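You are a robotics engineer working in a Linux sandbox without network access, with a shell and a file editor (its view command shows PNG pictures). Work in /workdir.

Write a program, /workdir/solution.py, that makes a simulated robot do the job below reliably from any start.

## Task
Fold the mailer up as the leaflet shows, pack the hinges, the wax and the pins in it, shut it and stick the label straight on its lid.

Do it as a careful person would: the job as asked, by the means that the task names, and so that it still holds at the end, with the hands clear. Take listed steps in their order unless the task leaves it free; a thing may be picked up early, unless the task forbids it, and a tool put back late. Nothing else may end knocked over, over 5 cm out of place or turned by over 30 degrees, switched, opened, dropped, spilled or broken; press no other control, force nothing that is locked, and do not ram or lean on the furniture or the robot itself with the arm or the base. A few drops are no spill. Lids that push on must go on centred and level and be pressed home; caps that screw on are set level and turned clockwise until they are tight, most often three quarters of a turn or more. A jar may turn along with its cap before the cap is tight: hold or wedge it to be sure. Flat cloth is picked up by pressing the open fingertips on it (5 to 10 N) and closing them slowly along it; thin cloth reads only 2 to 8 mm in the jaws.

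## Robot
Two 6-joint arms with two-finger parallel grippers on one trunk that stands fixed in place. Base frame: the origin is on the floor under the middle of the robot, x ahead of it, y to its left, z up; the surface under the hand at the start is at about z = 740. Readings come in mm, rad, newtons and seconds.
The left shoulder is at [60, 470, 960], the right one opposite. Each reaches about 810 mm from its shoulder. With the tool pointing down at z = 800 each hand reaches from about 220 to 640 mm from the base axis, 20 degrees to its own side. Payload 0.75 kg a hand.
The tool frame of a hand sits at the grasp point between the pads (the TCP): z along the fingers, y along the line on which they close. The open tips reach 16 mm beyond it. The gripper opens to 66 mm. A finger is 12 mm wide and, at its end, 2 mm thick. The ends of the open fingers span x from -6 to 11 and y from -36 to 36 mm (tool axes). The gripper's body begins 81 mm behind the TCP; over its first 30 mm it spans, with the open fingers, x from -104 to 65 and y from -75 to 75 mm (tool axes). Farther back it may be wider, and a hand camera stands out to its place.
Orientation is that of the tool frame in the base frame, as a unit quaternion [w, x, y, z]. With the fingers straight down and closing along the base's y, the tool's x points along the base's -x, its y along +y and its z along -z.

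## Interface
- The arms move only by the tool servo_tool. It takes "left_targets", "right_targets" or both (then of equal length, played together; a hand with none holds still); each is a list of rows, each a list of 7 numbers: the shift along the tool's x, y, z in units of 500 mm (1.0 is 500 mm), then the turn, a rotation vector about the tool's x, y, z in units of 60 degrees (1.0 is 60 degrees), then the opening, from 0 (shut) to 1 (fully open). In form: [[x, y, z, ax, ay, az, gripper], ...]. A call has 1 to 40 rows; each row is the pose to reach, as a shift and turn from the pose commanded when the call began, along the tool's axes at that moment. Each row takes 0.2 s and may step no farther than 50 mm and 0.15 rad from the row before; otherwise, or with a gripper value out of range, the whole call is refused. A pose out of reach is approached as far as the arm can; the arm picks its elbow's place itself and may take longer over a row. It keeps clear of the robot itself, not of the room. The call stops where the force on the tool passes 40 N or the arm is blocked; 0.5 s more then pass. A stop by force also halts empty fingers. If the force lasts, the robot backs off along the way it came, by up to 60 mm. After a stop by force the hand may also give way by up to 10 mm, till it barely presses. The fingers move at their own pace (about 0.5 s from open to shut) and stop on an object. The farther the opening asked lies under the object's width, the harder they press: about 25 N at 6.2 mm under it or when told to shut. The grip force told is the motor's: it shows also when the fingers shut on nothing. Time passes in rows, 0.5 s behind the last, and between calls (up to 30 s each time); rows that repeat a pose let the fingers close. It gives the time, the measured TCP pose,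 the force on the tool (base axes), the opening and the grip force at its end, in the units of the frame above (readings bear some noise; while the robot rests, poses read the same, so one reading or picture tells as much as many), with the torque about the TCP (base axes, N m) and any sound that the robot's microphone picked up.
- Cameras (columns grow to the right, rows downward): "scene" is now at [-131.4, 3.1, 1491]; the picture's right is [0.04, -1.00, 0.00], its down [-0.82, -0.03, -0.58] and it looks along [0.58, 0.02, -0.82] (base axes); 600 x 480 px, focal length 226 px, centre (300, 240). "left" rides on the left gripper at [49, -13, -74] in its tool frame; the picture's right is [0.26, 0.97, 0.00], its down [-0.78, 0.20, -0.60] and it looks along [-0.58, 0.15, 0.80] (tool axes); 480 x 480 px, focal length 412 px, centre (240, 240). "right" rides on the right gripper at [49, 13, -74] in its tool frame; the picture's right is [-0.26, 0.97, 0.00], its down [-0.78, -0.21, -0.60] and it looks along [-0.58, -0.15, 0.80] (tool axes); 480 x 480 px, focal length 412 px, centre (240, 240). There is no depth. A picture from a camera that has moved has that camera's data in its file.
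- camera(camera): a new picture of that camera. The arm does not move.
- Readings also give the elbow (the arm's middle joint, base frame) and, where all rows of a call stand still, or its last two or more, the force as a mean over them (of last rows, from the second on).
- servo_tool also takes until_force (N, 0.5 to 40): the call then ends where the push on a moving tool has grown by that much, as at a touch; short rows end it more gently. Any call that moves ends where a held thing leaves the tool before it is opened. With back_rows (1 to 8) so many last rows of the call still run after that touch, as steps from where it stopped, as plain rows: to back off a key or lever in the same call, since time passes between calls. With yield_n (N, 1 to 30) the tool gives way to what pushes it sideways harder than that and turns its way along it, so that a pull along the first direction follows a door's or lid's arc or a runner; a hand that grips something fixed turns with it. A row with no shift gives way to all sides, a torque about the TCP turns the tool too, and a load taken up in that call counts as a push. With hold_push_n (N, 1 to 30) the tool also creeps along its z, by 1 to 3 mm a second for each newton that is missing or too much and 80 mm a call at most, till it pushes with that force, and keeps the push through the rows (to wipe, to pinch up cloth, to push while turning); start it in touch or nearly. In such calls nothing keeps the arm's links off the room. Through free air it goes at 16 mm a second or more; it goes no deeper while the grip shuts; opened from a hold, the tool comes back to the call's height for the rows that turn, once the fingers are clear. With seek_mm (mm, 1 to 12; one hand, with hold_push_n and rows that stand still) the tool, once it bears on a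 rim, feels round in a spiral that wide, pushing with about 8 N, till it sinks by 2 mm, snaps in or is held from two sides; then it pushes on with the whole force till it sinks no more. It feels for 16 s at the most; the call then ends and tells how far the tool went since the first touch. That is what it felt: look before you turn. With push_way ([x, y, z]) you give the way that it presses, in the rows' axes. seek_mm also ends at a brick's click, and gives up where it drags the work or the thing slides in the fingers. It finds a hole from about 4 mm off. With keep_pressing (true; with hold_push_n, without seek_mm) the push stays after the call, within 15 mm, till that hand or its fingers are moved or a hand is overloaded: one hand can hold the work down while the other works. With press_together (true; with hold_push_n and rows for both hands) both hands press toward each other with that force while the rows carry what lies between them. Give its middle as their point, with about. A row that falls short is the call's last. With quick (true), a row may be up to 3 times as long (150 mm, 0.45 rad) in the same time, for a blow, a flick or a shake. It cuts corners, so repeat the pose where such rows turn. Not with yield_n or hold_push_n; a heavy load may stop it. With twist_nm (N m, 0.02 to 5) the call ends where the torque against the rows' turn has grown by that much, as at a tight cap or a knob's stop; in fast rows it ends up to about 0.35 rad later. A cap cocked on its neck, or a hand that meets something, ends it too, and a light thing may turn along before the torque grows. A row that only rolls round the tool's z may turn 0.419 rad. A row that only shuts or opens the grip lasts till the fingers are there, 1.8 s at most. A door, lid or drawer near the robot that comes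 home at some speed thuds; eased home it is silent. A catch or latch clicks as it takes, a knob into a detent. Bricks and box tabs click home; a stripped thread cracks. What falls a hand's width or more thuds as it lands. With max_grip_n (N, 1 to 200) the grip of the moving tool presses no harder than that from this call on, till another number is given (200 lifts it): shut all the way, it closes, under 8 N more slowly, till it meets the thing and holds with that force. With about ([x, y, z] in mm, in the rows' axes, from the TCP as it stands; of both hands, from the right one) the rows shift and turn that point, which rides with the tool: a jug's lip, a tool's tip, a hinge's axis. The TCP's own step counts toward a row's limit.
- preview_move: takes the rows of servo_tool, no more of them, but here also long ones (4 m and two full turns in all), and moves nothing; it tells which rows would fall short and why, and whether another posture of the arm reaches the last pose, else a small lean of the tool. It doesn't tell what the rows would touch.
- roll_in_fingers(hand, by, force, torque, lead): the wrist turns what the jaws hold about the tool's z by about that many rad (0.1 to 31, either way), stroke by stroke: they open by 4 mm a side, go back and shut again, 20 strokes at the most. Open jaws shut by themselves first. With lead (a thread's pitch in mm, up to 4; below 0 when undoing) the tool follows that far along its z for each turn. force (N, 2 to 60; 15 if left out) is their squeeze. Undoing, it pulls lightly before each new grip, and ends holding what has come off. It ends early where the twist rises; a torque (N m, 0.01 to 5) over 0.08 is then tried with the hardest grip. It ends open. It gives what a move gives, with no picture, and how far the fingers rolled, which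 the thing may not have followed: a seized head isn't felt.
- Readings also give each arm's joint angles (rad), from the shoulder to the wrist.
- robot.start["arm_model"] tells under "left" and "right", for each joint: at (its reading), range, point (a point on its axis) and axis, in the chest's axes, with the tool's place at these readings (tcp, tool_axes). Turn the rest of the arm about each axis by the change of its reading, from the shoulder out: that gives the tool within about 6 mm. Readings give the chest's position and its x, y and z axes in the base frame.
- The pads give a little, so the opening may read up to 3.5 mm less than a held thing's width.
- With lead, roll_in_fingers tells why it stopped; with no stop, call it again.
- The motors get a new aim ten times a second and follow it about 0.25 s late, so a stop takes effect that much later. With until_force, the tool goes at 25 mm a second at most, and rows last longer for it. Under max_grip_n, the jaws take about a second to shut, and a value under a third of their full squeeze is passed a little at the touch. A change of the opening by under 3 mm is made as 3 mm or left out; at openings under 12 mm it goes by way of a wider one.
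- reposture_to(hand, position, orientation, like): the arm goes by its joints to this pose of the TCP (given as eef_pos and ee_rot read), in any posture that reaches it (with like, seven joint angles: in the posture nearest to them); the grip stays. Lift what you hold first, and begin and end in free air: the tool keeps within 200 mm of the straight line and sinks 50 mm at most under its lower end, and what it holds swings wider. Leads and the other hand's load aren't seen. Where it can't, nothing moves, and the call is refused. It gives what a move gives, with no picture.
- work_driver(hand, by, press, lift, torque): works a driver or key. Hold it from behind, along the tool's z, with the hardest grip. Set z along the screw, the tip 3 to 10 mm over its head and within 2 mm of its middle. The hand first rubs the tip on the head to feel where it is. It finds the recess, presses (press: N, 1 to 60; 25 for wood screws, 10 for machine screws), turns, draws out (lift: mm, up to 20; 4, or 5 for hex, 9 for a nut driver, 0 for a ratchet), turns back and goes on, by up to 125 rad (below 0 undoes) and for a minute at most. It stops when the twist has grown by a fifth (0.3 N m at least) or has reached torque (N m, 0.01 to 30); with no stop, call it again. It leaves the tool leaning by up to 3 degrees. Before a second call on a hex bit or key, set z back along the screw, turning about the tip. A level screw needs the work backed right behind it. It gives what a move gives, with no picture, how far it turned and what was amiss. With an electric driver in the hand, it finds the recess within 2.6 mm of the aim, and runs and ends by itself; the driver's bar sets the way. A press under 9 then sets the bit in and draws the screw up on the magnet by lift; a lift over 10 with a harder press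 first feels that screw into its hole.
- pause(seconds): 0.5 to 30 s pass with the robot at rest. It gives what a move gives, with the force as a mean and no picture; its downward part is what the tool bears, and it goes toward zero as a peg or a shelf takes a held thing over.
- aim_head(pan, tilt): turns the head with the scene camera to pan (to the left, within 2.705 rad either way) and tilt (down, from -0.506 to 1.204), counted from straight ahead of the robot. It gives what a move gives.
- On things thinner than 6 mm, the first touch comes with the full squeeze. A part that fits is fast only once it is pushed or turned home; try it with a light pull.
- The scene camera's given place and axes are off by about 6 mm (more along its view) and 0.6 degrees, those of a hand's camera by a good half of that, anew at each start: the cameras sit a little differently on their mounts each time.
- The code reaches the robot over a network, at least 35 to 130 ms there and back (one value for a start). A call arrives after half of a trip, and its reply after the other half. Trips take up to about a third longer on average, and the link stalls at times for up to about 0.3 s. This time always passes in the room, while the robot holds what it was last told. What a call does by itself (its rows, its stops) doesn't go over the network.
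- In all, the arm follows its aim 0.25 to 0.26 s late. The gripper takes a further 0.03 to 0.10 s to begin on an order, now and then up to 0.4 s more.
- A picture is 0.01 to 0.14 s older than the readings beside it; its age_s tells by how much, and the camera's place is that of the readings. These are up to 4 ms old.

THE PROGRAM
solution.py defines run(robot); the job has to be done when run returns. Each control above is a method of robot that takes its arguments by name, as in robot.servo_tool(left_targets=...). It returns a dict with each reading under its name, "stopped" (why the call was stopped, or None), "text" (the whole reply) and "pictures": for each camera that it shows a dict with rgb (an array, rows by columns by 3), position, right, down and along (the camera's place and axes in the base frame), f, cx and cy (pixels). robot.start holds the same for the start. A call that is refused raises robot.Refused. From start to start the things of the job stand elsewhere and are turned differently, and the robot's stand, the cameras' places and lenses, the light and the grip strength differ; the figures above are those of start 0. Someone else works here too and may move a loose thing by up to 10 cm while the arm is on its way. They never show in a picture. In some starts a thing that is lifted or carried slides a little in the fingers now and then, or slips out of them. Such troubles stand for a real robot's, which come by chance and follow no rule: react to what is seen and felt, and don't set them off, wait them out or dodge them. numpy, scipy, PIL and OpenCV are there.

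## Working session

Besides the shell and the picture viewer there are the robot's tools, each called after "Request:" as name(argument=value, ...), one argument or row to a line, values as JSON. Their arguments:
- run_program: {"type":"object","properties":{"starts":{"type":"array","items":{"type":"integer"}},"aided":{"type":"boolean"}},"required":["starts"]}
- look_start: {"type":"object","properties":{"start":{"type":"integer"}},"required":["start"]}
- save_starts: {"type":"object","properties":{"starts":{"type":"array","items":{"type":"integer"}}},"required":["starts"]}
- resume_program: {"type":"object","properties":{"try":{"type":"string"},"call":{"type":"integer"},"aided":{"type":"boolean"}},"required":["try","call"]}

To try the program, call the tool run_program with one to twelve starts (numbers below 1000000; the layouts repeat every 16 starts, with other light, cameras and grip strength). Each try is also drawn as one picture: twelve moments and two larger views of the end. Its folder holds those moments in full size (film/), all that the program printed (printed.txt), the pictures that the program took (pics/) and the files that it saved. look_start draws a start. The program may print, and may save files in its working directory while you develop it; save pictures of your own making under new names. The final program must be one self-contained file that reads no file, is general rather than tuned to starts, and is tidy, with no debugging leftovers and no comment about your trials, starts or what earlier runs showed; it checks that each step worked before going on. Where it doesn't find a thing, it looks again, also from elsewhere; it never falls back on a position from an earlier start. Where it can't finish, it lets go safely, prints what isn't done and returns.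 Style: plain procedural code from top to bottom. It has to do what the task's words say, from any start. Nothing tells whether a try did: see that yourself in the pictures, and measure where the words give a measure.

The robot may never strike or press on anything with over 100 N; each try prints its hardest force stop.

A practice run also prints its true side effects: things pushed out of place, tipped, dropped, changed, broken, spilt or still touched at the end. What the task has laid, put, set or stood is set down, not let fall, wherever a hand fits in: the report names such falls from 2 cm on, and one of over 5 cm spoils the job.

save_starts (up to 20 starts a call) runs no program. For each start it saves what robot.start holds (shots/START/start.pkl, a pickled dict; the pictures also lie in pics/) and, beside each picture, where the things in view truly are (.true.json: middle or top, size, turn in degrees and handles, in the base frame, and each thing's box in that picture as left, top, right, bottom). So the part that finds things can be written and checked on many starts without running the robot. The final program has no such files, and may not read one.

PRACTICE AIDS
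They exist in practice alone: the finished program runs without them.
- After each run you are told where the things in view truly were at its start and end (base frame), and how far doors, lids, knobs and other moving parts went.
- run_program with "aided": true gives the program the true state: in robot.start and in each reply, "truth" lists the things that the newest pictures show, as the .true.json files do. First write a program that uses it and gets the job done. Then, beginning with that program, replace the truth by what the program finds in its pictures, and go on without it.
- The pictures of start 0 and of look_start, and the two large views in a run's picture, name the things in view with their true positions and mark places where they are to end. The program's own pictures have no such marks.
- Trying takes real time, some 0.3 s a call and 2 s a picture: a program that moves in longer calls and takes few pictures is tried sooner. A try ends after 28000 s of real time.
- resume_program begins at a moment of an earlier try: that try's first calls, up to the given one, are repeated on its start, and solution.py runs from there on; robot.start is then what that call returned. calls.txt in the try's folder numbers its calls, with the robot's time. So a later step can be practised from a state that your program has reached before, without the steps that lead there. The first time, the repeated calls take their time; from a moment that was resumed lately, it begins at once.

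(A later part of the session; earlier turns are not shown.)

```bash
cd /workdir/dev; cat p7_look.py p8_fold.py
```

```text
def viewpoints(h, targets, distances, lowest):
    """Reachable poses of a hand, clear of everything, from which its camera looks at one of the targets; with their joint angles."""
    draw, (offset, axes) = S['dice'].uniform, S['mount'][h]
    R = np.array([lean(draw(-180, 180), draw(48, 90), draw(-180, 180)) for _ in range(2500)])
    along = R @ axes[:, 2]
    p = np.array(targets)[S['dice'].integers(len(targets), size=len(R))] - along * draw(*distances, (len(R), 1)) - R @ offset
    body = p[:, None] + np.vstack([BODY, TIP]) @ R.swapaxes(1, 2)
    clear = cKDTree(rims(S['box'])[0]).query(body)[0].min(1) > 70
    good = clear & (along[:, 2] < -np.sin(np.radians(lowest))) & (strain(h, p[:, None], R[:, None]) < 0.75) & (body[..., 2].min(1) > TABLE + 95) & (p[:, 1] * SIDE[h] > -170)
    return p[good], R[good], ik(h, p[good], R[good])


def look_from(h, p, R):
    travel(h, at(p, R, np.zeros(3), 1))
    return look(h)


def look_down(h, target, distance):
    """A picture of a point from as nearly straight above as the hand can get."""
    offset, axes = S['mount'][h]
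    ways = [(frame(lean(azimuth, elevation, 0)[:, 2], rot_z(np.radians(spin))[:, 0]) @ axes.T, (90 - elevation) / 40)
            for spin in range(0, 360, 20) for azimuth, elevation in [(0, 90)] + [(a, e) for e in (78, 66, 54) for a in range(0, 360, 45)]]
    R = np.array([R for R, _ in ways])
    p = target - distance * R @ axes[:, 2] - R @ offset
    near = cKDTree(rims(S['box'])[0]).query(p[:, None] + np.vstack([BODY, TIP + [0, 35, 0], TIP - [0, 35, 0]]) @ R.swapaxes(1, 2))[0].min(1) < 40
    strains = strain(h, p[:, None], R[:, None]) + 9 * near
    k = np.argmin(np.where(strains < 0.95, np.maximum(strains, 0.5) + [price for _, price in ways] + 0.05 * np.abs(ik(h, p, R) - S['aim'][h]).max(1), 99 + strains))
    return look_from(h, p[k], R[k]) if strains[k] < 0.95 else look(h)


def find_in_scene(turns, within):
    """With both hands out of the way, finds the mailer roughly in the scene camera's picture and maps what stands round it."""
    for h in HANDS:
        park(h)
    view, box = look('scene'), S['box']
    _, box['x'], box['y'], box['yaw'] = spot_mailer(view, box['yaw'] + np.radians(np.arange(-turns, turns + 1, 4)), within)
    new_place()
    add_fit(fit_view(view, box, (4, 3, 2)), 30, 0.3)
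    map_things(view)
    return view


def add_fit(fit, count, share):
    """Corrects the mailer's place by a fitted view, if enough of the outline was found in it."""
    if fit is None or fit['good'] < count or fit['share'] < share:
        return False
    S['places'][-1]['fits'].append(fit)
    adjust(False)
    return True


def blank_views(h):
    return viewpoints(h, [spot('floor', u, v) for u in (-60, 0, 60) for v in (-20, 50, 120)], (230, 300), 48)


def calibrate(h, count=14):
    """Looks at the flat blank from many postures, and learns from that where the hand and its camera really are."""
    for _ in range(3):
        find_in_scene(180, 400)
        cal, (p, R, q) = dict(S['cal']), blank_views(h)
        if len(p) < count:
            break
        weighted, chosen, known = q * [2, 2, 2, 1.2, 1.5, 0.6], [int(np.argmin(R[:, 2] @ S['mount'][h][1][:, 2]))], 0
        while len(chosen) < count:
            chosen.append(int(np.linalg.norm(weighted[:, None] - weighted[chosen], axis=-1).min(1).argmax()))
        k = chosen[0]
        while chosen:
            k = min(chosen, key=lambda i: np.abs(q[i] - q[k]).max())
            chosen.remove(k)
            view = look_from(h, p[k], R[k])
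            box = S['box'] if known > 2 else dict(S['box'], **dict(zip(('x', 'y', 'yaw'), spot_mailer(view, S['box']['yaw'] + np.radians(np.arange(-12, 13, 3)))[1:])))
            fit = fit_view(view, box, (25, 15, 8, 4, 3, 3))
            if fit and fit['good'] > 55 and fit['share'] > 0.55:
                S['places'][-1]['fits'].append(fit)
                known += 1
                if known in (1, 2, 4, 7):
                    adjust(True)
        misfit, place = adjust(True), S['places'][-1]
        before = here()[0]
        find_in_scene(180, 400)
        if known > count / 2 and misfit < 1 and np.linalg.norm((here()[0] - before)[:2]) < 10 and abs(wrap(here()[0, 2] - before[2])) < 0.05:
            S['trained'].append(h)
            return
        place['fits'], S['cal'] = [], cal
    raise Failed('the %s hand cannot get a good look at the mailer' % h)


def expect(likely, *others):
    """Notes the angles that a step should leave some panels at, and what else may come of it."""
    S['box'].update(likely)
    S['outcomes'] = list(others)


def telling_views(h, p, R, q):
    """Pictures from two or three poses that together show most of the panels, above all of those that were worked on, as they should be and as they were."""
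    box, view, (offset, axes) = S['box'], lens(h), S['mount'][h]
    gains = np.array([np.r_[insight(camera, box), insight(camera, dict(box, **S['seen']))] for camera in (dict(view, eye=eye, axes=M) for eye, M in zip(p + R @ offset, R @ axes))])
    changed = np.array([box[panel] != S['seen'][panel] for panel in PANELS])
    wanted = np.r_[[panel not in locked(box) for panel in PANELS] + 4 * changed, 2 * changed]
    known, views, price = 0 * wanted, [], np.zeros(len(p))
    while len(views) < 3:
        worth = (3 / (known + 3) - 3 / (known + gains + 3)) @ wanted - price - 0.25 * np.abs(q - S['aim'][h]).max(1)
        if len(views) == 2 and worth.max() < 0.5:
            break
        k = worth.argmax()
        views.append(look_from(h, p[k], R[k]))
        known, price = known + gains[k], price + np.maximum(1 - np.linalg.norm(p + R @ offset - views[-1]['eye'], axis=1) / 200, 0)
    return views


def locate(h=None):
    """Finds the mailer's place and the angles of its panels by a hand's camera; where that fails, it searches more widely."""
    for search in range(4):
        if search:
            find_in_scene(40 if search < 2 else 180, 250)
        box, points = S['box'], rims(S['box'])[0]
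        middles = [(points[RIM_OWNER == panel].mean(0) + points.mean(0)) / 2 for panel in PANELS if box[panel] != S['seen'][panel]]
        choices = {hand: viewpoints(hand, [spot('floor', 0, 15), points.mean(0)] + middles, (290, 400), 50) for hand in S['trained'] if not has_label(hand)}
        if h not in choices or search or len(choices[h][0]) < 40:
            h = max(choices, key=lambda hand: len(choices[hand][0]))
        park(other(h))
        guesses = [dict(box, **angles) for angles in [{}] + S['outcomes'] + [S['seen']]]
        if len(choices[h][0]) and make_out(telling_views(h, *(values[:120] for values in choices[h])), guesses):
            S['seen'], S['outcomes'] = {panel: S['box'][panel] for panel in PANELS}, []
            return
    raise Failed('the mailer cannot be seen well enough')
def with_push(point, push):
    return (*point[:3], np.asarray(push, float), point[4])


def with_grip(point, width):
    return (*point[:2], width / 66, *point[3:])


def shifted(point, shift):
    return (point[0] + shift, *point[1:])


def backed(point, distance):
    return shifted(point, -distance * point[1][:, 2])


def press_on(h, point, force=12):
    travel(h, shifted(point, 60 * UP), shifted(point, 10 * UP))
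    settle(h)
    move(h, point, with_push(point, -force * UP), step=5)


def lift_off(*hands, height=90):
    """Takes the push off where the hands have got to, and lifts them."""
    poses = {h: true_fk(h, joints(h)) for h in hands}
    together({h: [at(p + lift * UP, R, np.zeros(3)) for lift in (4, height)] for h, (p, R) in poses.items()}, 20)


def plan_slide(path, failures):
    """The hold that takes the mailer farthest along the path, and each hand's way points. Holds that have failed or strain the arm count for less."""
    best, turned = (0,), np.abs(wrap(path[:, 2] - path[0, 2])) > 0.15
    for number, (kind, hands, strains) in enumerate(slide_holds(path)):
        jumps = np.max([np.abs(np.diff(ik(h, p, R), axis=0, prepend=ik(h, p[:1], R[:1]))).max(1) for h, (p, R, *_) in hands.items()], 0)
        for limit, worth in ((0.99, 1), (1.08, 0.25), (1.2, 0.02)):
            n = np.argmax(np.r_[(strains > limit) | (jumps > 2) | (turned & (kind == 'fingers')), True])
            ways = {h: [(p[k], R[k], *rest) for k in range(n)] for h, (p, R, *rest) in hands.items()}
            gain = gap(path[:n], path[0]).max(initial=0) * worth * 0.3 ** (failures.count(number) + (kind == 'fingers') / 2)
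            best = max(best, (round(gain, 3), -strains[:n].max(initial=0), number, kind, ways), key=lambda option: option[:2])
    return best[2:] if best[0] > 0 else None


def drag(ways):
    """Fingertips press on the card and pull it along."""
    for h in HANDS:
        press_on(h, ways[h][0]) if h in ways else park(h)
    pulls = {h: [with_push(b, 5.5 * (b[0] - a[0]) / max(np.linalg.norm(b[0] - a[0]), 8) - 12 * UP) for a, b in zip(way, way[1:])] for h, way in ways.items()}
    count = len(next(iter(pulls.values())))
    for k in range(0, count - 1, 4):
        together({h: pull[k:min(k + 4, count - 1)] for h, pull in pulls.items()})
    follow({h: pull[-1:] for h, pull in pulls.items()}, 5)


def carry_along(h, points):
    """The jaws take a standing panel by its edge and draw the mailer along."""
    park(other(h))
    travel(h, with_grip(backed(points[0], 45), 44), with_grip(points[0], 44))
    settle(h)
    jaws(h, 0, 15)
    move(h, *points[1:], step=12)
    settle(h)
    jaws(h, 44)
    move(h, with_grip(backed(points[-1], 40), 44))


def slide(path, hold, failures):
    """Slides the mailer along the path, as far as one hold will take it. Tells whether that was all the way."""
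    number, kind, ways = hold
    (h, points), bumped = next(iter(ways.items())), False
    try:
        carry_along(h, points) if kind == 'jaws' else drag(ways)
    except Bumped:
        bumped = True
    p, R = true_fk(h, joints(h))
    reached = np.argmin([np.linalg.norm(p - p1) + 100 * np.linalg.norm(logm(R.T @ R1)) for p1, R1, *_ in points]) if bumped else len(points) - 1
    S['box'].update(zip(('x', 'y', 'yaw'), path[reached]))
    back_out() if bumped else lift_off(*ways)
    locate()
    if gap(here()[0], path[len(points) - 1]) > 0.6 * gap(path[0], path[len(points) - 1]):
        failures.append(number)
    return len(points) == len(path)


def bring(jobs, later=(), also=(), limit=0.93):
    """Sees to it that the mailer lies where one of the jobs can be done, and those in also; after a bump, with more ease. Gives that job's number."""
    limit, failures = 0.6 if S['bumped'] else limit, []
    for slides in range(17):
        strains = [job_strain(job, here())[0] for job in jobs]
        if slides == 16 or max([min(strains)] + [job_strain(job, here())[0] for job in also if slides < 8]) < limit:
            break
        for h in HANDS:
            park(h)
        map_things(look('scene'))
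        path = route(jobs, later, also)
        hold = (gap(path[0], path[-1]) > 1.5 or min(strains) > 0.93 + 0.02 * slides) and len(path) > 1 and plan_slide(path, failures)
        if not hold:
            break
        limit = 0.93 if slide(path, hold, failures) else 0.6
    S['bumped'] = False
    if min(strains) > 1.2:
        raise Failed('the mailer cannot be brought to a place for the next step')
    return int(np.argmin(strains))


def work(what, left, action, tries=4, needed=True):
    """Goes at a step, with a new look after each go, till nothing of it is left."""
    for _ in range(tries):
        parts = left()
        if not parts:
            return
        try:
            action(parts)
        except (Bumped, S['robot'].Refused):
            back_out()
        locate()
    if needed and left():
        raise Failed(what)


def under(angle, *panels):
    return [panel for panel in panels if S['box'][panel] < angle]


def lying(*flaps):
    """Those of the flaps whose free edge lies too low for a fingertip to get under it."""
    heights = rims(S['box'])[0][:, 2] - TABLE
    return [flap for flap in flaps if heights[RIM_OWNER == flap].max() < (12.5 if flap == 'front' else 9.5)]


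def pinch_up(flaps):
    """Pinches a flat flap's edge against the card, and tips the hand so that the edge lifts and stays a little raised."""
    flap = flaps[bring([[pinch_ways(flap)] for flap in flaps], {'tuck': [back_job()], 'front': [front_job()]}.get(flaps[0], [ear_job('back ear' + end) for end in '-+']))]
    h, way = choose([pinch_ways(flap)])
    (p, R0, _, _, tip), _, (_, R1, _, _, _) = room(way)
    out, spin, span = crease(flap)[1], logm(R0.T @ R1) / 38, max(PANELS[flap][3] + 7.5, 58)
    foot = p + R0 @ tip + (0, 2, -2, 3.5, -3.5)[S['pinched'].count(flap) % 5] * out
    S['pinched'].append(flap)

    def tipped(point, degrees, width, grip, force):
        """The inner fingertip at a point; with a negative width, the outer one."""
        return at(point, R0 @ expm(spin * degrees), tip * [1, width / 66, 1], grip / 66, -force * UP)

    def feel(point, degrees, width):
        move(h, *[tipped(point + lift * UP, degrees, width, 66, force) for lift, force in ((4, 0), (0, 0), (0, 6))], step=6)
        height = where(h, tip * [1, width / 66, 1])[2]
        move(h, tipped(point + 4 * UP, degrees, width, 66, 0))
        return height

    park(other(h))
    travel(h, tipped(foot + 72 * out + 5 * UP, -7, -66, 66, 0))
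    settle(h)
    table, foot[2] = feel(foot + 72 * out - 3 * UP, -7, -66), feel(foot, 8, 66)
    level = np.clip(2.4 - np.degrees((foot[2] - table) / 66), -3, 3)
    move(h, tipped(foot + 5 * UP, level, 66, 66, 0), step=6)
    settle(h)
    move(h, tipped(foot, level, 66, 66, 0), tipped(foot, level, 66, 66, 6), step=4)
    jaws(h, span, 25)
    foot[:2], S['aim'][h] = where(h, tip * [1, span / 66, 1])[:2], joints(h)
    move(h, *[tipped(foot, level, span, span, force) for force in (6, 20)])
    S['trim'][h] = (S['aim'][h] - joints(h)) * [0, 0, 0, 1, 0, 0]
    w = jaws(h, span - 8, 10) + 1.5
    move(h, *[tipped(foot, level + a, w, w - 8, 20) for a in (1, 2, 3, 4, 6, 9, 13, 17)], tipped(foot, 23, w - 1, w - 8, 20), tipped(foot, 38, w - 2, w - 8, 16))
    held = S['reply'][h + '_gripper_force'] > 2.5
    wait(6 if held else 0.5)
    move(h, tipped(foot, 24, w - 1, w - 8, 14), *[tipped(foot, 24, min(w + 7, 66), min(w + 7, 66), force) for force in (12, 6)])
    S['trim'][h] = np.zeros(6)
    lift_off(h, height=60)
    expect({flap: 18.0 if held else 1.0})


def lift_flaps(*flaps):
    work('a flap would not lift off the table', lambda: lying(*flaps), pinch_up, 2 + 2 * len(flaps), needed=False)


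def follow(ways, most):
    """Takes hands through their way points against springy loads: what a hand falls short, it makes up by pushing, up to a force."""
    extra, stages = {h: np.zeros(3) for h in ways}, list(zip(*ways.values()))
    for k, goals in enumerate(stages):
        for _ in range(5 if k == len(stages) - 1 else 2):
            together({h: [with_push(goal, goal[3] + extra[h])] for h, goal in zip(ways, goals)})
            worst = 0
            for h, (p, R, _, _, tip) in zip(ways, goals):
                short, J = p + R @ tip - where(h, tip), jacobian(h, S['aim'][h], tip)[:3]
                short[2] *= short[2] > 0 or where(h, tip)[2] > TABLE + 10
                short -= np.clip(short, -1.2, 1.2)
                push = extra[h] + 800 * np.linalg.solve(J / STIFFNESS @ J.T, short)
                extra[h], worst = push * most / max(np.linalg.norm(push), most), max(worst, np.linalg.norm(short))
            if worst < (1.5 if k == len(stages) - 1 else 4):
                break


def stroke(h, points, most=5):
    follow({h: points}, most)


def take_up(job):
    """The other hand holds the mailer down, and the working hand goes to the beginning of its way."""
    h, way, holder = choose(job)
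    points, holder = room(way), room(holder)
    park(h)
    press_on(other(h), holder[0], 15)
    travel(h, shifted(points[0], 15 * UP), points[0])
    settle(h)
    return h, points, holder


def draw_back(h, *points):
    move(h, *[with_push(point, (0, 0, 0)) for point in points], step=15)
    park(h)
    lift_off(other(h))


def fold_back(_):
    """Folds the back wall well past upright, since card springs back; the holding hand meanwhile bends the lid out of the way."""
    lift_flaps('tuck')
    bring([back_job()], [[pinch_ways('front')], front_job()])
    raised = S['box']['back'] > 17
    h, points, holder = take_up([[way[12 * raised:] for way in back_ways()], back_job()[1]])
    expect({'back': 86.0, 'lid': -35.0, 'back ear-': -20.0, 'back ear+': -20.0}, {'back': 45.0, 'lid': 3.0, 'back ear-': 0.0, 'back ear+': 0.0})
    if not raised:
        stroke(h, points[1:9])
        wait(6)
        move(h, *points[9:13], step=18)
    move(h, *points[-8:-6], step=12)
    stroke(h, points[-6:], 10)
    move(other(h), with_push(holder[1], -12 * UP), step=8)
    wait(8)
    draw_back(h, points[-4], points[-7], points[-8])


def fold_front(_):
    lift_flaps('front')
    bring([front_job()], limit=0.7)
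    h, points, _ = take_up(front_job())
    expect({'front': 88.0}, {'front': 55.0})
    stroke(h, points[1:], 10)
    wait(8)
    draw_back(h, points[7], points[6], shifted(points[6], 25 * crease('front')[1]))


def fold_ear(ears):
    ready = [ear for ear in ears if ear.startswith('back') or 'back ear' + ear[-1] not in ears]
    ear = ready[bring([ear_job(ear) for ear in ready], [ear_job(ear) for ear in ears if ear not in ready] + [roll_job('-'), roll_job('+')])]
    h, points, _ = take_up(ear_job(ear))
    expect({ear: 87.0, ear.split()[0]: S['box'][ear.split()[0]] - 3}, {ear: 45.0})
    stroke(h, points[1:], 4)
    wait(8)
    draw_back(h, points[6], points[5], points[3])


def square_up(_):
    """Draws the ears of one end together, which sets the front and back walls upright."""
    bring([[square_ways()]])
    h, way = choose([square_ways()])
    park(other(h))
    press_on(h, room(way)[0], 10)
    jaws(h, 36, 10)
    lift_off(h)
    expect({'front': 85.0, 'back': 85.0})


def roll_side(ends):
    """One hand rolls the side over and pins it by its ridge; the other squeezes the inner wall upright; then the ridge is pressed till the tabs click."""
    lift_flaps(*['inner' + end for end in ends])
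    if len(under(14, 'outer-', 'outer+')) == 2:
        bring([roll_job(end) for end in ends], also=[[square_ways()]])
        work('the walls lean out', lambda: under(84, 'front', 'back'), square_up, 1, needed=False)
    ends = [end for end in ends if S['box']['outer' + end] > 14] or ends
    end = ends[bring([roll_job(end) for end in ends], [wing_job('-'), wing_job('+')] * (len(unrolled()) == 1))]
    h, points, helper = take_up(roll_job(end))
    g, (pin, ridge), clicks = other(h), points[-2:], S['clicks']
    move(h, *points[1:8], step=12)
    settle(h)
    sprung = {'outer' + end: 50.0, 'top' + end: 58.0, 'inner' + end: 35.0}
    home = {panel + end: 90.0 for panel in ('outer', 'top', 'inner', 'front ear', 'back ear')}
    expect(sprung, dict(zip(sprung, (50.0, 30.0, 90.0))), dict(zip(sprung, (22.0, 5.0, 65.0))), home)
    stroke(h, points[8:-2])
    move(h, pin, step=9)
    if np.linalg.norm((where(h, pin[4]) - pin[0] - pin[1] @ pin[4]) / [18, 18, 10]) > 1:
        raise Bumped('the finger is not on the ridge')
    lift_off(g, height=15)
    move(g, *helper[1:4], max_grip_n=15)
    settle(g)
    move(g, *helper[4:6], step=9)
    for pin in (pin, ridge, ridge):
        lock_side(h, pin, ridge, helper)
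        if S['clicks'] > clicks:
            expect(dict(home, front=88.0, back=88.0), sprung)
            break
    jaws(g, 50)
    lift_off(g, height=60)
    lift_off(h, height=40)
    park(g)


def lock_side(h, pin, ridge, helper):
    """The helping hand takes the side over from the pinning one and squeezes it; the pinning one comes back to press."""
    g, clicks, over = other(h), S['clicks'], with_push(shifted(ridge, 14 * UP), 0 * UP)
    move(h, pin, step=9)
    move(g, helper[6], step=9, max_grip_n=15)
    move(h, *[with_push(backed(shifted(pin, 14 * UP), distance), 0 * UP) for distance in (0, 60)], step=12)
    move(g, helper[7], step=9)
    move(g, with_grip(helper[8], 12), step=5, max_grip_n=30)
    move(g, with_grip(helper[9], max(jaws(g, 0, 30) - 2, 6)), step=9, max_grip_n=6)
    move(h, backed(over, 60), over, step=15)
    settle(h)
    move(h, with_push(ridge, 0 * UP), step=3)
    for force in range(8, 27, 2):
        move(h, with_push(ridge, ridge[3] * [0.25, 0.25, 0] - force * UP), step=5)
        if where(h, ridge[4])[2] < TABLE + 42:
            raise Bumped('the ridge is not under the finger')
        if S['clicks'] >= clicks + 2 or S['reply'][h + '_force'][2] > 31:
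            break


def turn_flap(h, points):
    """Takes a flap of the lid in the jaws, turns it through the way points and holds it there for a while."""
    travel(h, with_push(with_grip(backed(points[0], 50), 48), 0 * UP), with_push(with_grip(points[0], 48), 0 * UP))
    settle(h)
    jaws(h, 0, 20)
    stroke(h, points[1:])
    wait(3)


def fold_wing(wings):
    wing = wings[bring([wing_job(wing[-1]) for wing in wings], [pack_job(), tuck_job(), shut_job(), label_job()])]
    h, way, holder = choose(wing_job(wing[-1]))
    points = room(way)
    park(h)
    press_on(other(h), room(holder)[0])
    turn_flap(h, points[:7])
    move(h, points[5], points[4], step=12)
    jaws(h, 24)
    move(h, with_grip(backed(points[4], 55), 24), with_grip(points[7], 24), points[7], points[8], step=15)
    settle(h)
    stroke(h, points[9:])
    wait(5)
    move(h, *points[12:8:-1], step=6)
    draw_back(h, points[8], points[7])
    expect({wing: 90.0, 'lid': S['box']['lid'] - 1}, {wing: 60.0})


def fold_tuck(_):
    """The last step at which the mailer can still be moved, so its place has to suit those that follow."""
    bring([tuck_job()], also=[shut_job(), label_job()] if S['box']['lid'] < -10 else [])
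    h, way = choose(tuck_job())
    points = room(way)
    park(other(h))
    turn_flap(h, points[:7])
    stroke(h, points[7:])
    move(h, with_push(points[-1], 0 * UP))
    jaws(h, 30)
    move(h, with_push(with_grip(backed(points[-1], 55), 30), 0 * UP))
    expect({'lid': 3.0, 'tuck': 58.0})


def tuck_in(_):
    """One hand holds the lid half shut while the other bends the flap under it; then the lid is rocked down with the flap behind the front wall."""
    h, way, cradle = choose(shut_job(S['box']['lid'], S['box']['tuck']))
    g, points, cradle = other(h), room(way), room(cradle)
    park(h)
    travel(g, backed(cradle[0], 110))
    travel(h, points[0])
    settle(h)
    expect({'lid': 86.0, 'tuck': 88.0}, {'lid': 51.0, 'tuck': 54.0}, {'lid': 28.0, 'tuck': 58.0})
    stroke(h, points[1:5])
    move(g, backed(cradle[0], 12), step=12)
    settle(g)
    move(g, cradle[0], step=4)
    move(h, points[5], step=6)
    follow({h: points[6:9], g: cradle[:1] * 3}, 14)
    follow({h: [with_push(point, S['push'][h]) for point in points[9:]], g: [with_push(point, S['push'][g]) for point in cradle[1:4]]}, 10)
    together({h: [with_push(backed(points[-1], 40), 0 * UP)], g: [with_push(cradle[3], S['push'][g] * UP)]})
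    stroke(g, [with_push(point, S['push'][g] * 10 / max(np.linalg.norm(S['push'][g]), 10)) for point in cradle[4:]], 8)
    move(g, backed(cradle[-1], 30))
    park(g)


def press_lid():
    h, way = choose([lid_press_ways()])
    points = room(way)
    park(other(h))
    travel(h, points[0])
    settle(h)
    stroke(h, points[1:], 12)
    lift_off(h)
    expect({'lid': 90.0, 'tuck': 88.0})
```

```bash
cd /workdir/dev; cat p45_shape.py p91_label.py p99_run.py
```

```text
SPANS = {'front': (0, 110), 'back': (0, 110), 'lid': (-60, 95), 'tuck': (-5, 115), 'ear': (-60, 110), 'outer': (0, 95), 'top': (-3, 100), 'inner': (-3, 115), 'wing': (-15, 110)}
BENDS = [{'back': 1, 'lid': -1}, {'back': 1}, {'lid': 1}, {'lid': 1, 'tuck': -2}, {'tuck': 1}, {'front': 1}]
for end in '-+':
    BENDS += [{'outer' + end: 1}, {'outer' + end: 1, 'inner' + end: -2}, {'top' + end: 1, 'inner' + end: -1}] + [{panel + end: 1} for panel in ('inner', 'back ear', 'front ear', 'wing')]
FINGER = np.array([(x, y, z) for xs, ys, z in (((-7, 9), (32, 38), 17), ((-25, 27), (33, 60), -48)) for x in xs for y in ys], float)


def lens(h):
    """A hand's camera at half its size: each pixel's ray, and whether it passes the open fingers."""
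    pic, (eye, axes) = S['robot'].start['pictures'][h], S['mount'][h]
    view = dict(eye=eye, axes=axes, f=pic['f'] / 2, centre=np.array([pic['cx'], pic['cy']]) / 2 - 0.5)
    view['clear'] = np.ones(np.array(np.shape(pic['rgb'])[:2]) // 2, np.uint8)
    for side in (-1, 1):
        cv2.fillConvexPoly(view['clear'], cv2.convexHull(project(view, FINGER * [1, side, 1]).astype(np.int32)), 0)
    view['rays'] = np.dstack([(np.indices(view['clear'].shape)[::-1].transpose(1, 2, 0) - view['centre']) / view['f'], view['clear'] * 0 + 1]).astype(np.float32)
    return view


def evidence(view):
    """What speaks for card or for table at each pixel of the half-size view, and for an edge between neighbours."""
    red, blue, light = (cv2.resize(view[k], None, fx=0.5, fy=0.5, interpolation=cv2.INTER_AREA) for k in ('red', 'blue', 'light'))
    small = dict(lens(view['name']), eye=view['eye'], axes=view['axes'], shade=np.log(light))
    card = np.clip((2 * red - blue - 0.45) / 0.2, -1, 1) * (light > 35) * small['clear']
    small['card'] = card * np.where(card > 0, (blue < 0) & (red > 0.12), (red < 0.15) & (np.abs(blue) < 0.15))
    small['steps'] = [(cv2.GaussianBlur(np.minimum(np.abs(np.diff(small['shade'], axis=k)) / 0.12, 1), (0, 0), 0.7) - 0.25) * np.delete(card > 0, 0, k) for k in (0, 1)]
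    return small


def paint(view, box, panels=SHAPES, painted=None):
    """Pictures of which panel shows at each pixel and how near it is, with some panels added to those painted before."""
    number, nearness = (picture.copy() for picture in painted) if painted else (0 * view['clear'], np.zeros(view['clear'].shape, np.float32))
    for panel in panels:
        R, p = placed(panel, box)
        corners = np.array([np.c_[SHAPES[panel], np.full(len(SHAPES[panel]), w)] for w in (-0.8, 0.8)]) @ R.T + p
        pixels, depths = np.clip(project(view, corners), -999, 999), (corners - view['eye']) @ view['axes'][:, 2]
        (x0, y0), (x1, y1) = np.maximum(pixels.min((0, 1)), 0).astype(int), np.maximum(pixels.max((0, 1)) + 2, 0).astype(int)
        part = np.s_[y0:y1, x0:x1]
        if number[part].size:
            mask = np.zeros_like(number[part])
            for face in pixels:
                cv2.fillPoly(mask, [np.round((face - [x0, y0]) * 16).astype(np.int32)], 1, shift=4)
            near = mask * np.clip(view['rays'][part] @ np.float32(view['axes'].T @ R[:, 2] / (R[:, 2] @ (p - view['eye']))), 1 / depths.max(), 1 / depths.min())
            number[part][near > nearness[part]] = 1 + list(SHAPES).index(panel)
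            np.maximum(nearness[part], near, out=nearness[part])
    return number, nearness


def likeness(view, number):
    """How well a painting fits: card on card, each panel evenly lit, and edges between the panels."""
    inside = number > 0
    card, shade, panel = view['card'][inside], view['shade'][inside], number[inside]
    weight = np.maximum(card, 0)
    means = np.bincount(panel, weight * shade, 1) / (np.bincount(panel, weight, 1) + 1e-6)
    uneven = weight @ np.minimum(np.abs(shade - means[panel]) / 0.25, 1)
    return card.sum() - 0.15 * uneven + 4 * sum(step[np.diff(number, axis=k) != 0].sum() for k, step in enumerate(view['steps']))


def insight(view, box):
    """For each panel: by how many pixels, summed along its rim as far as that shows, the rim moves when the panel turns a degree."""
    P, T, N = rims(box)
    arms = np.concatenate([(RIMS[k][0][:, :2] - PANELS[k][1]) @ PANELS[k][2] if k in PANELS else 0 * RIMS[k][0][:, 0] for k in RIMS])
    x, (number, nearness) = project(view, P), paint(view, box)
    along, motion = project(view, P + T) - x, project(view, P + N * np.radians(arms)[:, None]) - x
    shows = sample(view['clear'], x, 0) * (sample(nearness, x, 1) * ((P - view['eye']) @ view['axes'][:, 2]) < 1.015)
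    gain = shows * np.abs(along[:, 0] * motion[:, 1] - along[:, 1] * motion[:, 0]) * np.where(sample(cv2.erode(number, disk(2)), x, 1) > 0, 0.5, 1)
    return np.array([gain[RIM_OWNER == panel].sum() for panel in PANELS])


def locked(box):
    """The panels that a side holds fast once it is rolled over and locked."""
    ends = [end for end in '-+' if box['outer' + end] > 76 and box['top' + end] + box['inner' + end] > 155]
    return [panel + end for end in ends for panel in ('top', 'inner', 'front ear', 'back ear')] + S['fast']


def lineage(panel):
    return [panel] + (lineage(PANELS[panel][0]) if panel in PANELS else [])


def bend_to_fit(views, shape, guesses, turns, bends=BENDS):
    """Turns one crease or pair of creases after another to the angle that fits the views best. Gives how well they fit, and the angles."""
    angles = np.array([[guess[panel] for panel in PANELS] for guess in guesses])
    trust = np.where(np.ptp(angles, axis=0) > 0, 15, 40)
    for bend in [bend for bend in bends if not set(bend) & set(locked(shape))]:
        moving = [panel for panel in SHAPES if set(lineage(panel)) & set(bend)]
        rests = [paint(view, shape, [panel for panel in SHAPES if panel not in moving]) for view in views]

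        def merit(box):
            doubt = np.log1p((([box[panel] for panel in PANELS] - angles) / 8) ** 2) + 3 * (np.arange(len(angles))[:, None] > 0)
            return sum(likeness(view, paint(view, box, moving, rest)[0]) for view, rest in zip(views, rests)) - trust @ doubt.min(0)

        boxes = [dict(shape, **{panel: np.clip(shape[panel] + turn * way, *SPANS[panel.strip('-+').split()[-1]]) for panel, way in bend.items()}) for turn in turns]
        best, shape = max(((merit(box), box) for box in {tuple(box.values()): box for box in boxes}.values()), key=lambda option: option[0])
    return best, shape


def line_up(views, box):
    """Shifts the mailer, turns its creases and lets each camera err a little, till its outline lies on the edges in all views. Also tells whether it does."""
    keys, spread = ['x', 'y', 'yaw', *PANELS], np.r_[10, 10, 0.05, [0.01 if panel in locked(box) else 4 for panel in PANELS], np.tile(np.repeat([1.5, 0.005], 3), len(views))]
    x = np.zeros(len(spread))

    def state(x):
        a = x * spread
        return ({k: box[k] + d for k, d in zip(keys, a)},
                [dict(view, eye=view['eye'] + e[:3], axes=expm(e[3:]) @ view['axes']) for view, e in zip(views, a[len(keys):].reshape(-1, 6))])

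    for reach in (12, 7, 4, 3):
        now, moved = state(x)
        outlines = [silhouette(view, now) for view in moved]

        def pixels(x):
            bent, cameras = state(x)
            P, _, N = rims(bent)
            return [project(view, P[index] + face * N[index]) for view, (index, face, _) in zip(cameras, outlines)]

        edges = [find_edges(view, at_pixels, n, reach) for view, at_pixels, (_, _, n) in zip(moved, pixels(x), outlines)]

        def misses(x):
            return np.concatenate([((at_pixels - target) * n).sum(1)[found] for at_pixels, (target, found, _), (_, _, n) in zip(pixels(x), edges, outlines)])

        miss, step = misses(x), np.zeros(len(x))
        J = np.array([misses(x + 0.05 * d) - miss for d in np.eye(len(x))]).T / 0.05
        for _ in range(8):
            weighted = 0.25 * J.T / (1 + ((miss + J @ step) / max(reach / 5, 0.7)) ** 2)
            step = -np.linalg.solve(weighted @ J + np.eye(len(x)), weighted @ miss + x)
        x = x + step
    good = (np.abs(miss + J @ step) < 1.5).sum()
    return *state(x), good > max(60, 0.4 * sum(lit.sum() for _, _, lit in edges))


def make_out(views, guesses):
    """Finds the mailer's place and angles that fit the views best, searching from each guess at them. Tells whether they fit well."""
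    small, found = [evidence(view) for view in views], []

    def aligned(box):
        box, moved, _ = line_up(views, box)
        return box, [dict(half, eye=view['eye'], axes=view['axes']) for half, view in zip(small, moved)]

    for guess in [guess for k, guess in enumerate(guesses) if k == 0 or max(abs(guess[panel] - guesses[0][panel]) for panel in PANELS) > 25]:
        S['box'] = dict(guess)
        _, x, y, yaw = max(spot_mailer(view, guess['yaw'] + np.radians(np.arange(-24, 25, 3))) for view in views)
        box, halves = aligned(dict(guess, x=x, y=y, yaw=yaw))
        found.append((*bend_to_fit(halves, box, guesses, (0, -6, 6, -12, 12)), halves))
    _, box, halves = max(found, key=lambda option: option[0])
    shown = [{panel: 1} for panel, gain in zip(PANELS, sum(insight(half, box) for half in halves)) if gain > 2 and not panel.startswith('top')]
    box, halves = aligned(bend_to_fit(halves, box, guesses, range(-120, 121, 5), shown)[1])
    box, _, good = line_up(views, bend_to_fit(halves, box, guesses, (0, -2, 2, -4, 4, -7, 7))[1])
    S['box'] = {key: float(value) for key, value in (box if good else guesses[0]).items()}
    return good


LABEL = np.array([(-45, -35, 0), (45, -35, 0), (45, 35, 0), (-45, 35, 0)], float)
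LABEL_SPOT = np.array([20, 1.75, 56.5])


def snap(view, image, corners, spread, reaches):
    """Shifts and turns the corners of a convex thing till its outline lies where the image falls off. Also gives the share of the outline found."""
    middle, x = corners.mean(0), np.zeros(6)

    def moved(x):
        return middle + (corners - middle) @ expm(x[3:] * np.radians(spread[3:])).T + x[:3] * spread[:3]

    for reach in reaches:
        ends = cv2.convexHull(project(view, moved(x)).astype(np.float32), returnPoints=False).ravel()
        a, b, t = np.repeat(ends, 16), np.repeat(np.roll(ends, -1), 16), np.tile(np.linspace(0.08, 0.92, 16), len(ends))[:, None]

        def outline(x):
            pixels = project(view, moved(x))
            return pixels[a] + t * (pixels[b] - pixels[a]), pixels[b] - pixels[a]

        points, along = outline(x)
        n, steps = along[:, ::-1] * [1, -1] / np.linalg.norm(along, axis=1, keepdims=True), np.arange(-reach - 1.5, reach + 1.6, 0.5)
        line = sample(image, points[:, None] + n[:, None] * steps[:, None])
        drop = np.nan_to_num(line[:, :-6] - line[:, 6:])
        target, found = points + n * steps[3 + drop.argmax(1)][:, None], drop.max(1) > 0.15
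        fit = least_squares(lambda x: np.r_[((outline(x)[0] - target) * n).sum(1)[found], x], x, loss='cauchy', f_scale=max(reach / 5, 0.7), max_nfev=20)
        x = fit.x
    return moved(x), (np.abs(fit.fun[:-6]) < 1.5).sum() / len(a)


def whiteness(view):
    """How light the darkest colour is, with print closed over."""
    return cv2.morphologyEx(np.log(view['rgb'].min(2)), cv2.MORPH_CLOSE, disk(1 if view['name'] == 'scene' else 9))


def peel_way(azimuth, roll, corner, first, last):
    """The jaws take a free corner of the label and turn it back over the feeder's edge, since it only peels at a wide angle."""
    stages = [(a, a, 7 + a / 50) for a in np.linspace(first, last, 7)] + [(last, 116, 15), (last, 116, 24), (70, 105, 60), (55, 95, 100)]
    way = [at([corner, -11 - radius * np.cos(np.radians(a)), 72 + radius * np.sin(np.radians(a))], lean(azimuth, 0, roll, -tilt), grip=0) for tilt, a, radius in stages]
    return [backed(way[0], 35)] + way


def lay_way(azimuth, roll, corner):
    """The label in the jaws slopes down to its far edge, and lies flat once the fingertips are near the lid."""
    askew = max(abs(azimuth + 90) - 30, 0)
    return [at(LABEL_SPOT + [corner, -18, lift + askew / 6], lean(azimuth, 0, roll, -22 - askew / 5), grip=0) for lift in (52, 8)]


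def label_grips():
    """The ways in which the right hand can peel the label off the feeder, with their prices."""
    grips, bulk, S['bulk'] = {}, S['bulk'], 0 * S['bulk']
    for azimuth in range(-150, -29, 15):
        for roll in ROLLS:
            for corner in (-35, 35):
                for first, last in ((28, 110), (42, 110), (28, 97), (42, 97)):
                    way, grip = peel_way(azimuth, roll, corner, first, last), (azimuth, roll, corner)
                    worst = strain_at('right', way, S['label'][None])[0]
                    if worst < 0.95 and (azimuth + 90) * corner > -1200:
                        grips[grip] = min(grips.get(grip, (9,)), (max(worst, 0.5) + (110 - last) / 25 + first / 200 + abs(azimuth + 90) / 300, first, last))
    S['bulk'] = bulk
    best = min(grips.values(), default=(0,))[0]
    return {grip: price for grip, price in grips.items() if price[0] < best + 0.45}


def on_label(spots, azimuth, elevation, roll):
    """The shut fingertips on points of the label, as it is to lie on the lid."""
    return sum(hold_ways([(*LABEL_SPOT[:2] + place, azimuth, elevation, [roll]) for place in spots], 0, 56), [])


@lru_cache(None)
def tack_ways(grip):
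    """The left hand presses on the label's middle and its far corners, clear of the right hand that still holds it."""
    spots, laying = [(0, 12), (-grip[2], 25), (grip[2], 26)], lay_way(*grip)[1]
    ways = [on_label(spots, grip[0] + 180 + swing, elevation, roll) for swing in (0, 25, -25, 50, -50) for elevation in (55, 68) for roll in ROLLS]
    gaps = [min(hands_apart(point, laying) for point in way) for way in ways]
    return [way for way, room_left in zip(ways, gaps) if room_left >= min(15, max(gaps))]


def lay_job(grip):
    return [[lay_way(*grip)], tack_ways(grip), 'right']


def label_job():
    return tuple(map(lay_job, S['label_grips']))


def white_patch(view, height, near, within):
    """The place and the turn (give or take a half turn) of the label-sized white patch that lies at a height near a point."""
    white = from_above(view, whiteness(view), height)
    white = np.where(np.hypot(MAP_X - near[0], MAP_Y - near[1]) < within, white, 0)
    count, blobs, stats, middles = cv2.connectedComponentsWithStats(cv2.morphologyEx((white > white.max() - 0.25).astype(np.uint8), cv2.MORPH_OPEN, disk(1)))
    for k in sorted(range(1, count), key=lambda k: abs(stats[k, 4] * CELL ** 2 - 6300)):
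        (x, y), (a, b), angle = cv2.minAreaRect(np.c_[MAP_X[blobs == k], MAP_Y[blobs == k]].astype(np.float32))
        if 65 < max(a, b) < 115 and 45 < min(a, b) < 90:
            return np.array([x, y, np.radians(angle + 90 * (a < b))])


def find_label():
    """Where the label lies on its feeder; the dark feeder tells which edge is the free one."""
    for h in HANDS:
        park(h)
    rough = white_patch(look('scene'), 75, (420, -260), 230)
    for target in ([] if rough is None else [rough[:2]] * 2) + [(x, y) for y in (-230, -330) for x in (420, 320, 520)]:
        view = look_down('right', np.r_[target, TABLE + 75], 230)
        place = white_patch(view, 75, target, 130)
        if place is not None:
            sides = [np.nanmean(sample(view['light'], project(view, np.array([(u, v, 75) for u in (-30, 0, 30)]) @ rot_z(place[2]).T + [*place[:2], TABLE]))) for v in (-50, 50)]
            corners = LABEL @ rot_z(place[2] + np.pi * (sides[0] < sides[1])).T + [*place[:2], TABLE + 75]
            corners, share = snap(view, whiteness(view), corners, np.array([20, 20, 3, 0.5, 0.5, 15]), (14, 7, 3))
            along = corners[1] + corners[2] - corners[0] - corners[3]
            if share > 0.5:
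                S['label'] = np.r_[corners.mean(0)[:2], np.arctan2(along[1], along[0])]
                S['label_grips'] = label_grips()
                return
    raise Failed('the label cannot be found on its feeder')


def on_feeder(view):
    """Whether the label's white still hides the dark feeder."""
    bed = np.array([(u, v, 75) for u in range(-30, 31, 10) for v in (5, 15, 25)]) @ rot_z(S['label'][2]).T + [*S['label'][:2], TABLE]
    return np.mean(sample(whiteness(view), project(view, bed), 0) > np.log(view['level'])) > 0.5


def peel_label(grip):
    """Peels the label off, and tells whether it has left the feeder."""
    h, (_, first, last), feeder = 'right', S['label_grips'][grip], dict(zip(('x', 'y', 'yaw'), S['label']))
    points = room(peel_way(*grip, first, last), feeder)
    park(other(h))
    travel(h, with_grip(points[0], 40))
    settle(h)
    move(h, with_grip(points[1], 40), step=6)
    settle(h)
    jaws(h, 0)
    move(h, *points[2:], step=5)
    return not on_feeder(look(h))


def refit(view):
    """Corrects the mailer's place from one close view."""
    new_place()
    add_fit(fit_view(view, S['box'], (8, 4, 3)), 30, 0.3)


def label_on_lid(lift=0.0):
    M, origin = placed('floor')
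    return origin + (LABEL + LABEL_SPOT + lift * UP) @ M.T


def label_error(corners):
    """How far a flat label's middle is from its spot on the lid, and by what angle it is askew."""
    M, origin = placed('floor')
    along = M.T @ (corners[1] + corners[2] - corners[0] - corners[3])
    return (corners.mean(0) - origin - M @ LABEL_SPOT) * [1, 1, 0], np.degrees(np.arctan2(along[1], along[0]))


def lay_label(grip):
    """The right hand lays the label on the lid and steers it straight under the left hand's camera."""
    h, g, (azimuth, roll, corner) = 'right', 'left', grip
    above, down = room(lay_way(*grip))
    travel(h, shifted(above, 30 * UP), above)
    settle(h)
    look_down(g, room([at(LABEL_SPOT + [0, 20, 5], DOWN, np.zeros(3))])[0][0], 240)
    held, height = (LABEL - [corner, -18, 0]) @ lean(azimuth, 0, roll) + TIP, (down[0] + down[1] @ TIP)[2]
    for k in range(9):
        view, (p, R) = look(g), true_fk(h, joints(h))
        refit(view)
        corners, share = snap(view, whiteness(view), p + held @ R.T, np.array([6, 6, 3, 8, 8, 10]), (30, 16, 8, 4, 3))
        corners = corners if share > 0.4 else p + held @ R.T
        held, tip = (corners - p) @ R, where(h)
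        flat = tip + (corners - tip) @ expm(np.cross(unit(np.cross(corners[1] - corners[0], corners[3] - corners[0])), UP)).T
        # Tacking draws the label a little toward the hand that holds it.
        off, skew = label_error(flat - 3 * placed('floor')[0][:, 1])
        if k > 1 and np.linalg.norm(off) < 4 and abs(skew) < 0.7:
            break
        straight, middle, (p, R) = turn(UP, -skew), flat.mean(0), aimed(h)
        goal = np.r_[(middle - off + straight @ (tip - middle))[:2], height]
        try:
            move(h, *[at(goal + lift * UP, straight @ R) for lift in ((30, 0) if k == 0 else (0,))], step=4)
            settle(h)
        except Bumped:
            height = max(height, where(h)[2]) + 5
            move(h, at([*goal[:2], height + 3], straight @ R), step=4)
        if k == 0:
            held = (label_on_lid(4) - aimed(h)[0]) @ aimed(h)[1]


def tack_label(grip):
    """The left fingertips tack the label at three points and stay on it, while the right ones slip off its corner."""
    h, g = 'right', 'left'
    middle, *corners = room(choose(lay_job(grip))[2])
    press_on(g, middle, 10)
    for last, point in zip([middle] + corners, corners + [middle]):
        move(g, shifted(last, 10 * UP), shifted(point, 10 * UP), step=8)
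        move(g, point, *[with_push(point, -10 * UP)] * 3, step=5)
    jaws(h, 8)
    p, R = aimed(h)
    move(h, at(p - 45 * R[:, 2], R, np.zeros(3)), step=5)
    lift_off(g)


def press_label():
    """Presses the label on with the fingertips, spot by spot from the middle outward; strokes would drag the light box along."""
    h, way = choose([[on_label(LABEL[:, :2], azimuth, elevation, roll) for azimuth in range(0, 360, 45) for elevation in (80, 64) for roll in ROLLS]])
    _, R, _, _, tip = way[0]

    def over(u, v, lift=0, force=0):
        return room([at(LABEL_SPOT + [u, v, lift], R, tip, 0, -force * UP)])[0]

    park(other(h))
    travel(h, over(0, 0, 10))
    for u in sorted(np.linspace(-39, 39, 9), key=abs):
        move(h, over(u, -31, 9), step=15)
        settle(h)
        dabs = [over(u, v, lift, force) for v in np.linspace(-31, 31, 9) for lift, force in ((8, 0), (0, 4), (0, 7), (0, 7), (8, 0))]
        move(h, *dabs, over(u, 31, 10), step=12)
    lift_off(h)


def label_seen():
    """How far the label on the lid is off its spot and askew, or None if it isn't there."""
    park('right')
    view = look_down('left', label_on_lid().mean(0), 260)
    refit(view)
    corners, share = snap(view, whiteness(view), label_on_lid(-1), np.array([15, 15, 1.5, 1, 1, 10]), (30, 16, 8, 4, 3))
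    return label_error(corners) if share > 0.5 else None


def put_label_on():
    """Takes the label from the feeder, unless it is in the hand already, and tacks it on the lid."""
    for h in HANDS:
        park(h)
    if not has_label('right') or on_feeder(look('scene')):
        S['label_grip'] = None
        find_label()
        bring([label_job()])
        grip = min(S['label_grips'], key=lambda grip: S['label_grips'][grip][0] + max(job_strain(lay_job(grip), here())[0], 0.5) ** 3)
        if not peel_label(grip):
            return
        S['label_grip'] = grip
    lay_label(S['label_grip'])
    tack_label(S['label_grip'])


def went_well(action):
    try:
        action()
        return True
    except (Bumped, S['robot'].Refused):
        back_out()
        locate()
        return False


def stick_label():
    for _ in range(4):
        went_well(put_label_on)
        if label_seen():
            break
    else:
        raise Failed('the label could not be laid on the lid')
    S['label_grip'] = None
    if not any(went_well(press_label) for _ in range(3)):
        raise Failed('the label could not be pressed on')
    error = label_seen()
    if error is None or abs(error[1]) > 4:
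        raise Failed('the label does not lie straight on the lid')


def run(robot):
    begin(robot)
    S['box'] = dict(S['seen'], x=420.0, y=100.0, yaw=0.0)
    try:
        calibrate('left')
        clear_table()
        if len(blank_views('right')[0]) < 100:
            locate()
            bring([middle_job()], [[pinch_ways('tuck')], back_job()])
        calibrate('right')
        find_label()
        locate()
        work('the back wall does not stand', lambda: under(70, 'back'), fold_back)
        work('the back wall leans out', lambda: under(81, 'back'), fold_back, 1, needed=False)
        work('the front wall does not stand', lambda: under(70, 'front'), fold_front)
        work('the front wall leans out', lambda: under(84, 'front'), fold_front, 2, needed=False)
        lift_flaps('inner-', 'inner+')
        work('an ear does not stay in', lambda: under(65, 'back ear-', 'front ear-', 'back ear+', 'front ear+'), fold_ear, 10)
        work('a side wall does not lock', unrolled, roll_side, 7)
        S['fast'] = ['front', 'back', 'outer-', 'outer+']
        S['box'].update({panel: 90.0 for panel in S['fast']})
        work('a wing of the lid does not stay in', lambda: under(79, 'wing-', 'wing+'), fold_wing, 6)
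        for name in SLOTS:
            pack(name)
        locate()
        work('the tuck flap does not stay bent', lambda: under(48, 'tuck'), fold_tuck)
        work('the lid does not stay shut', lambda: under(78, 'lid'), tuck_in)
        press_lid()
        locate()
        stick_label()
        print('Done: the mailer is folded, packed, shut and labelled.')
    except (Failed, Bumped, robot.Refused) as reason:
        print('Not done, from this step on:', reason)
    S['label_grip'] = None
    back_out()
```

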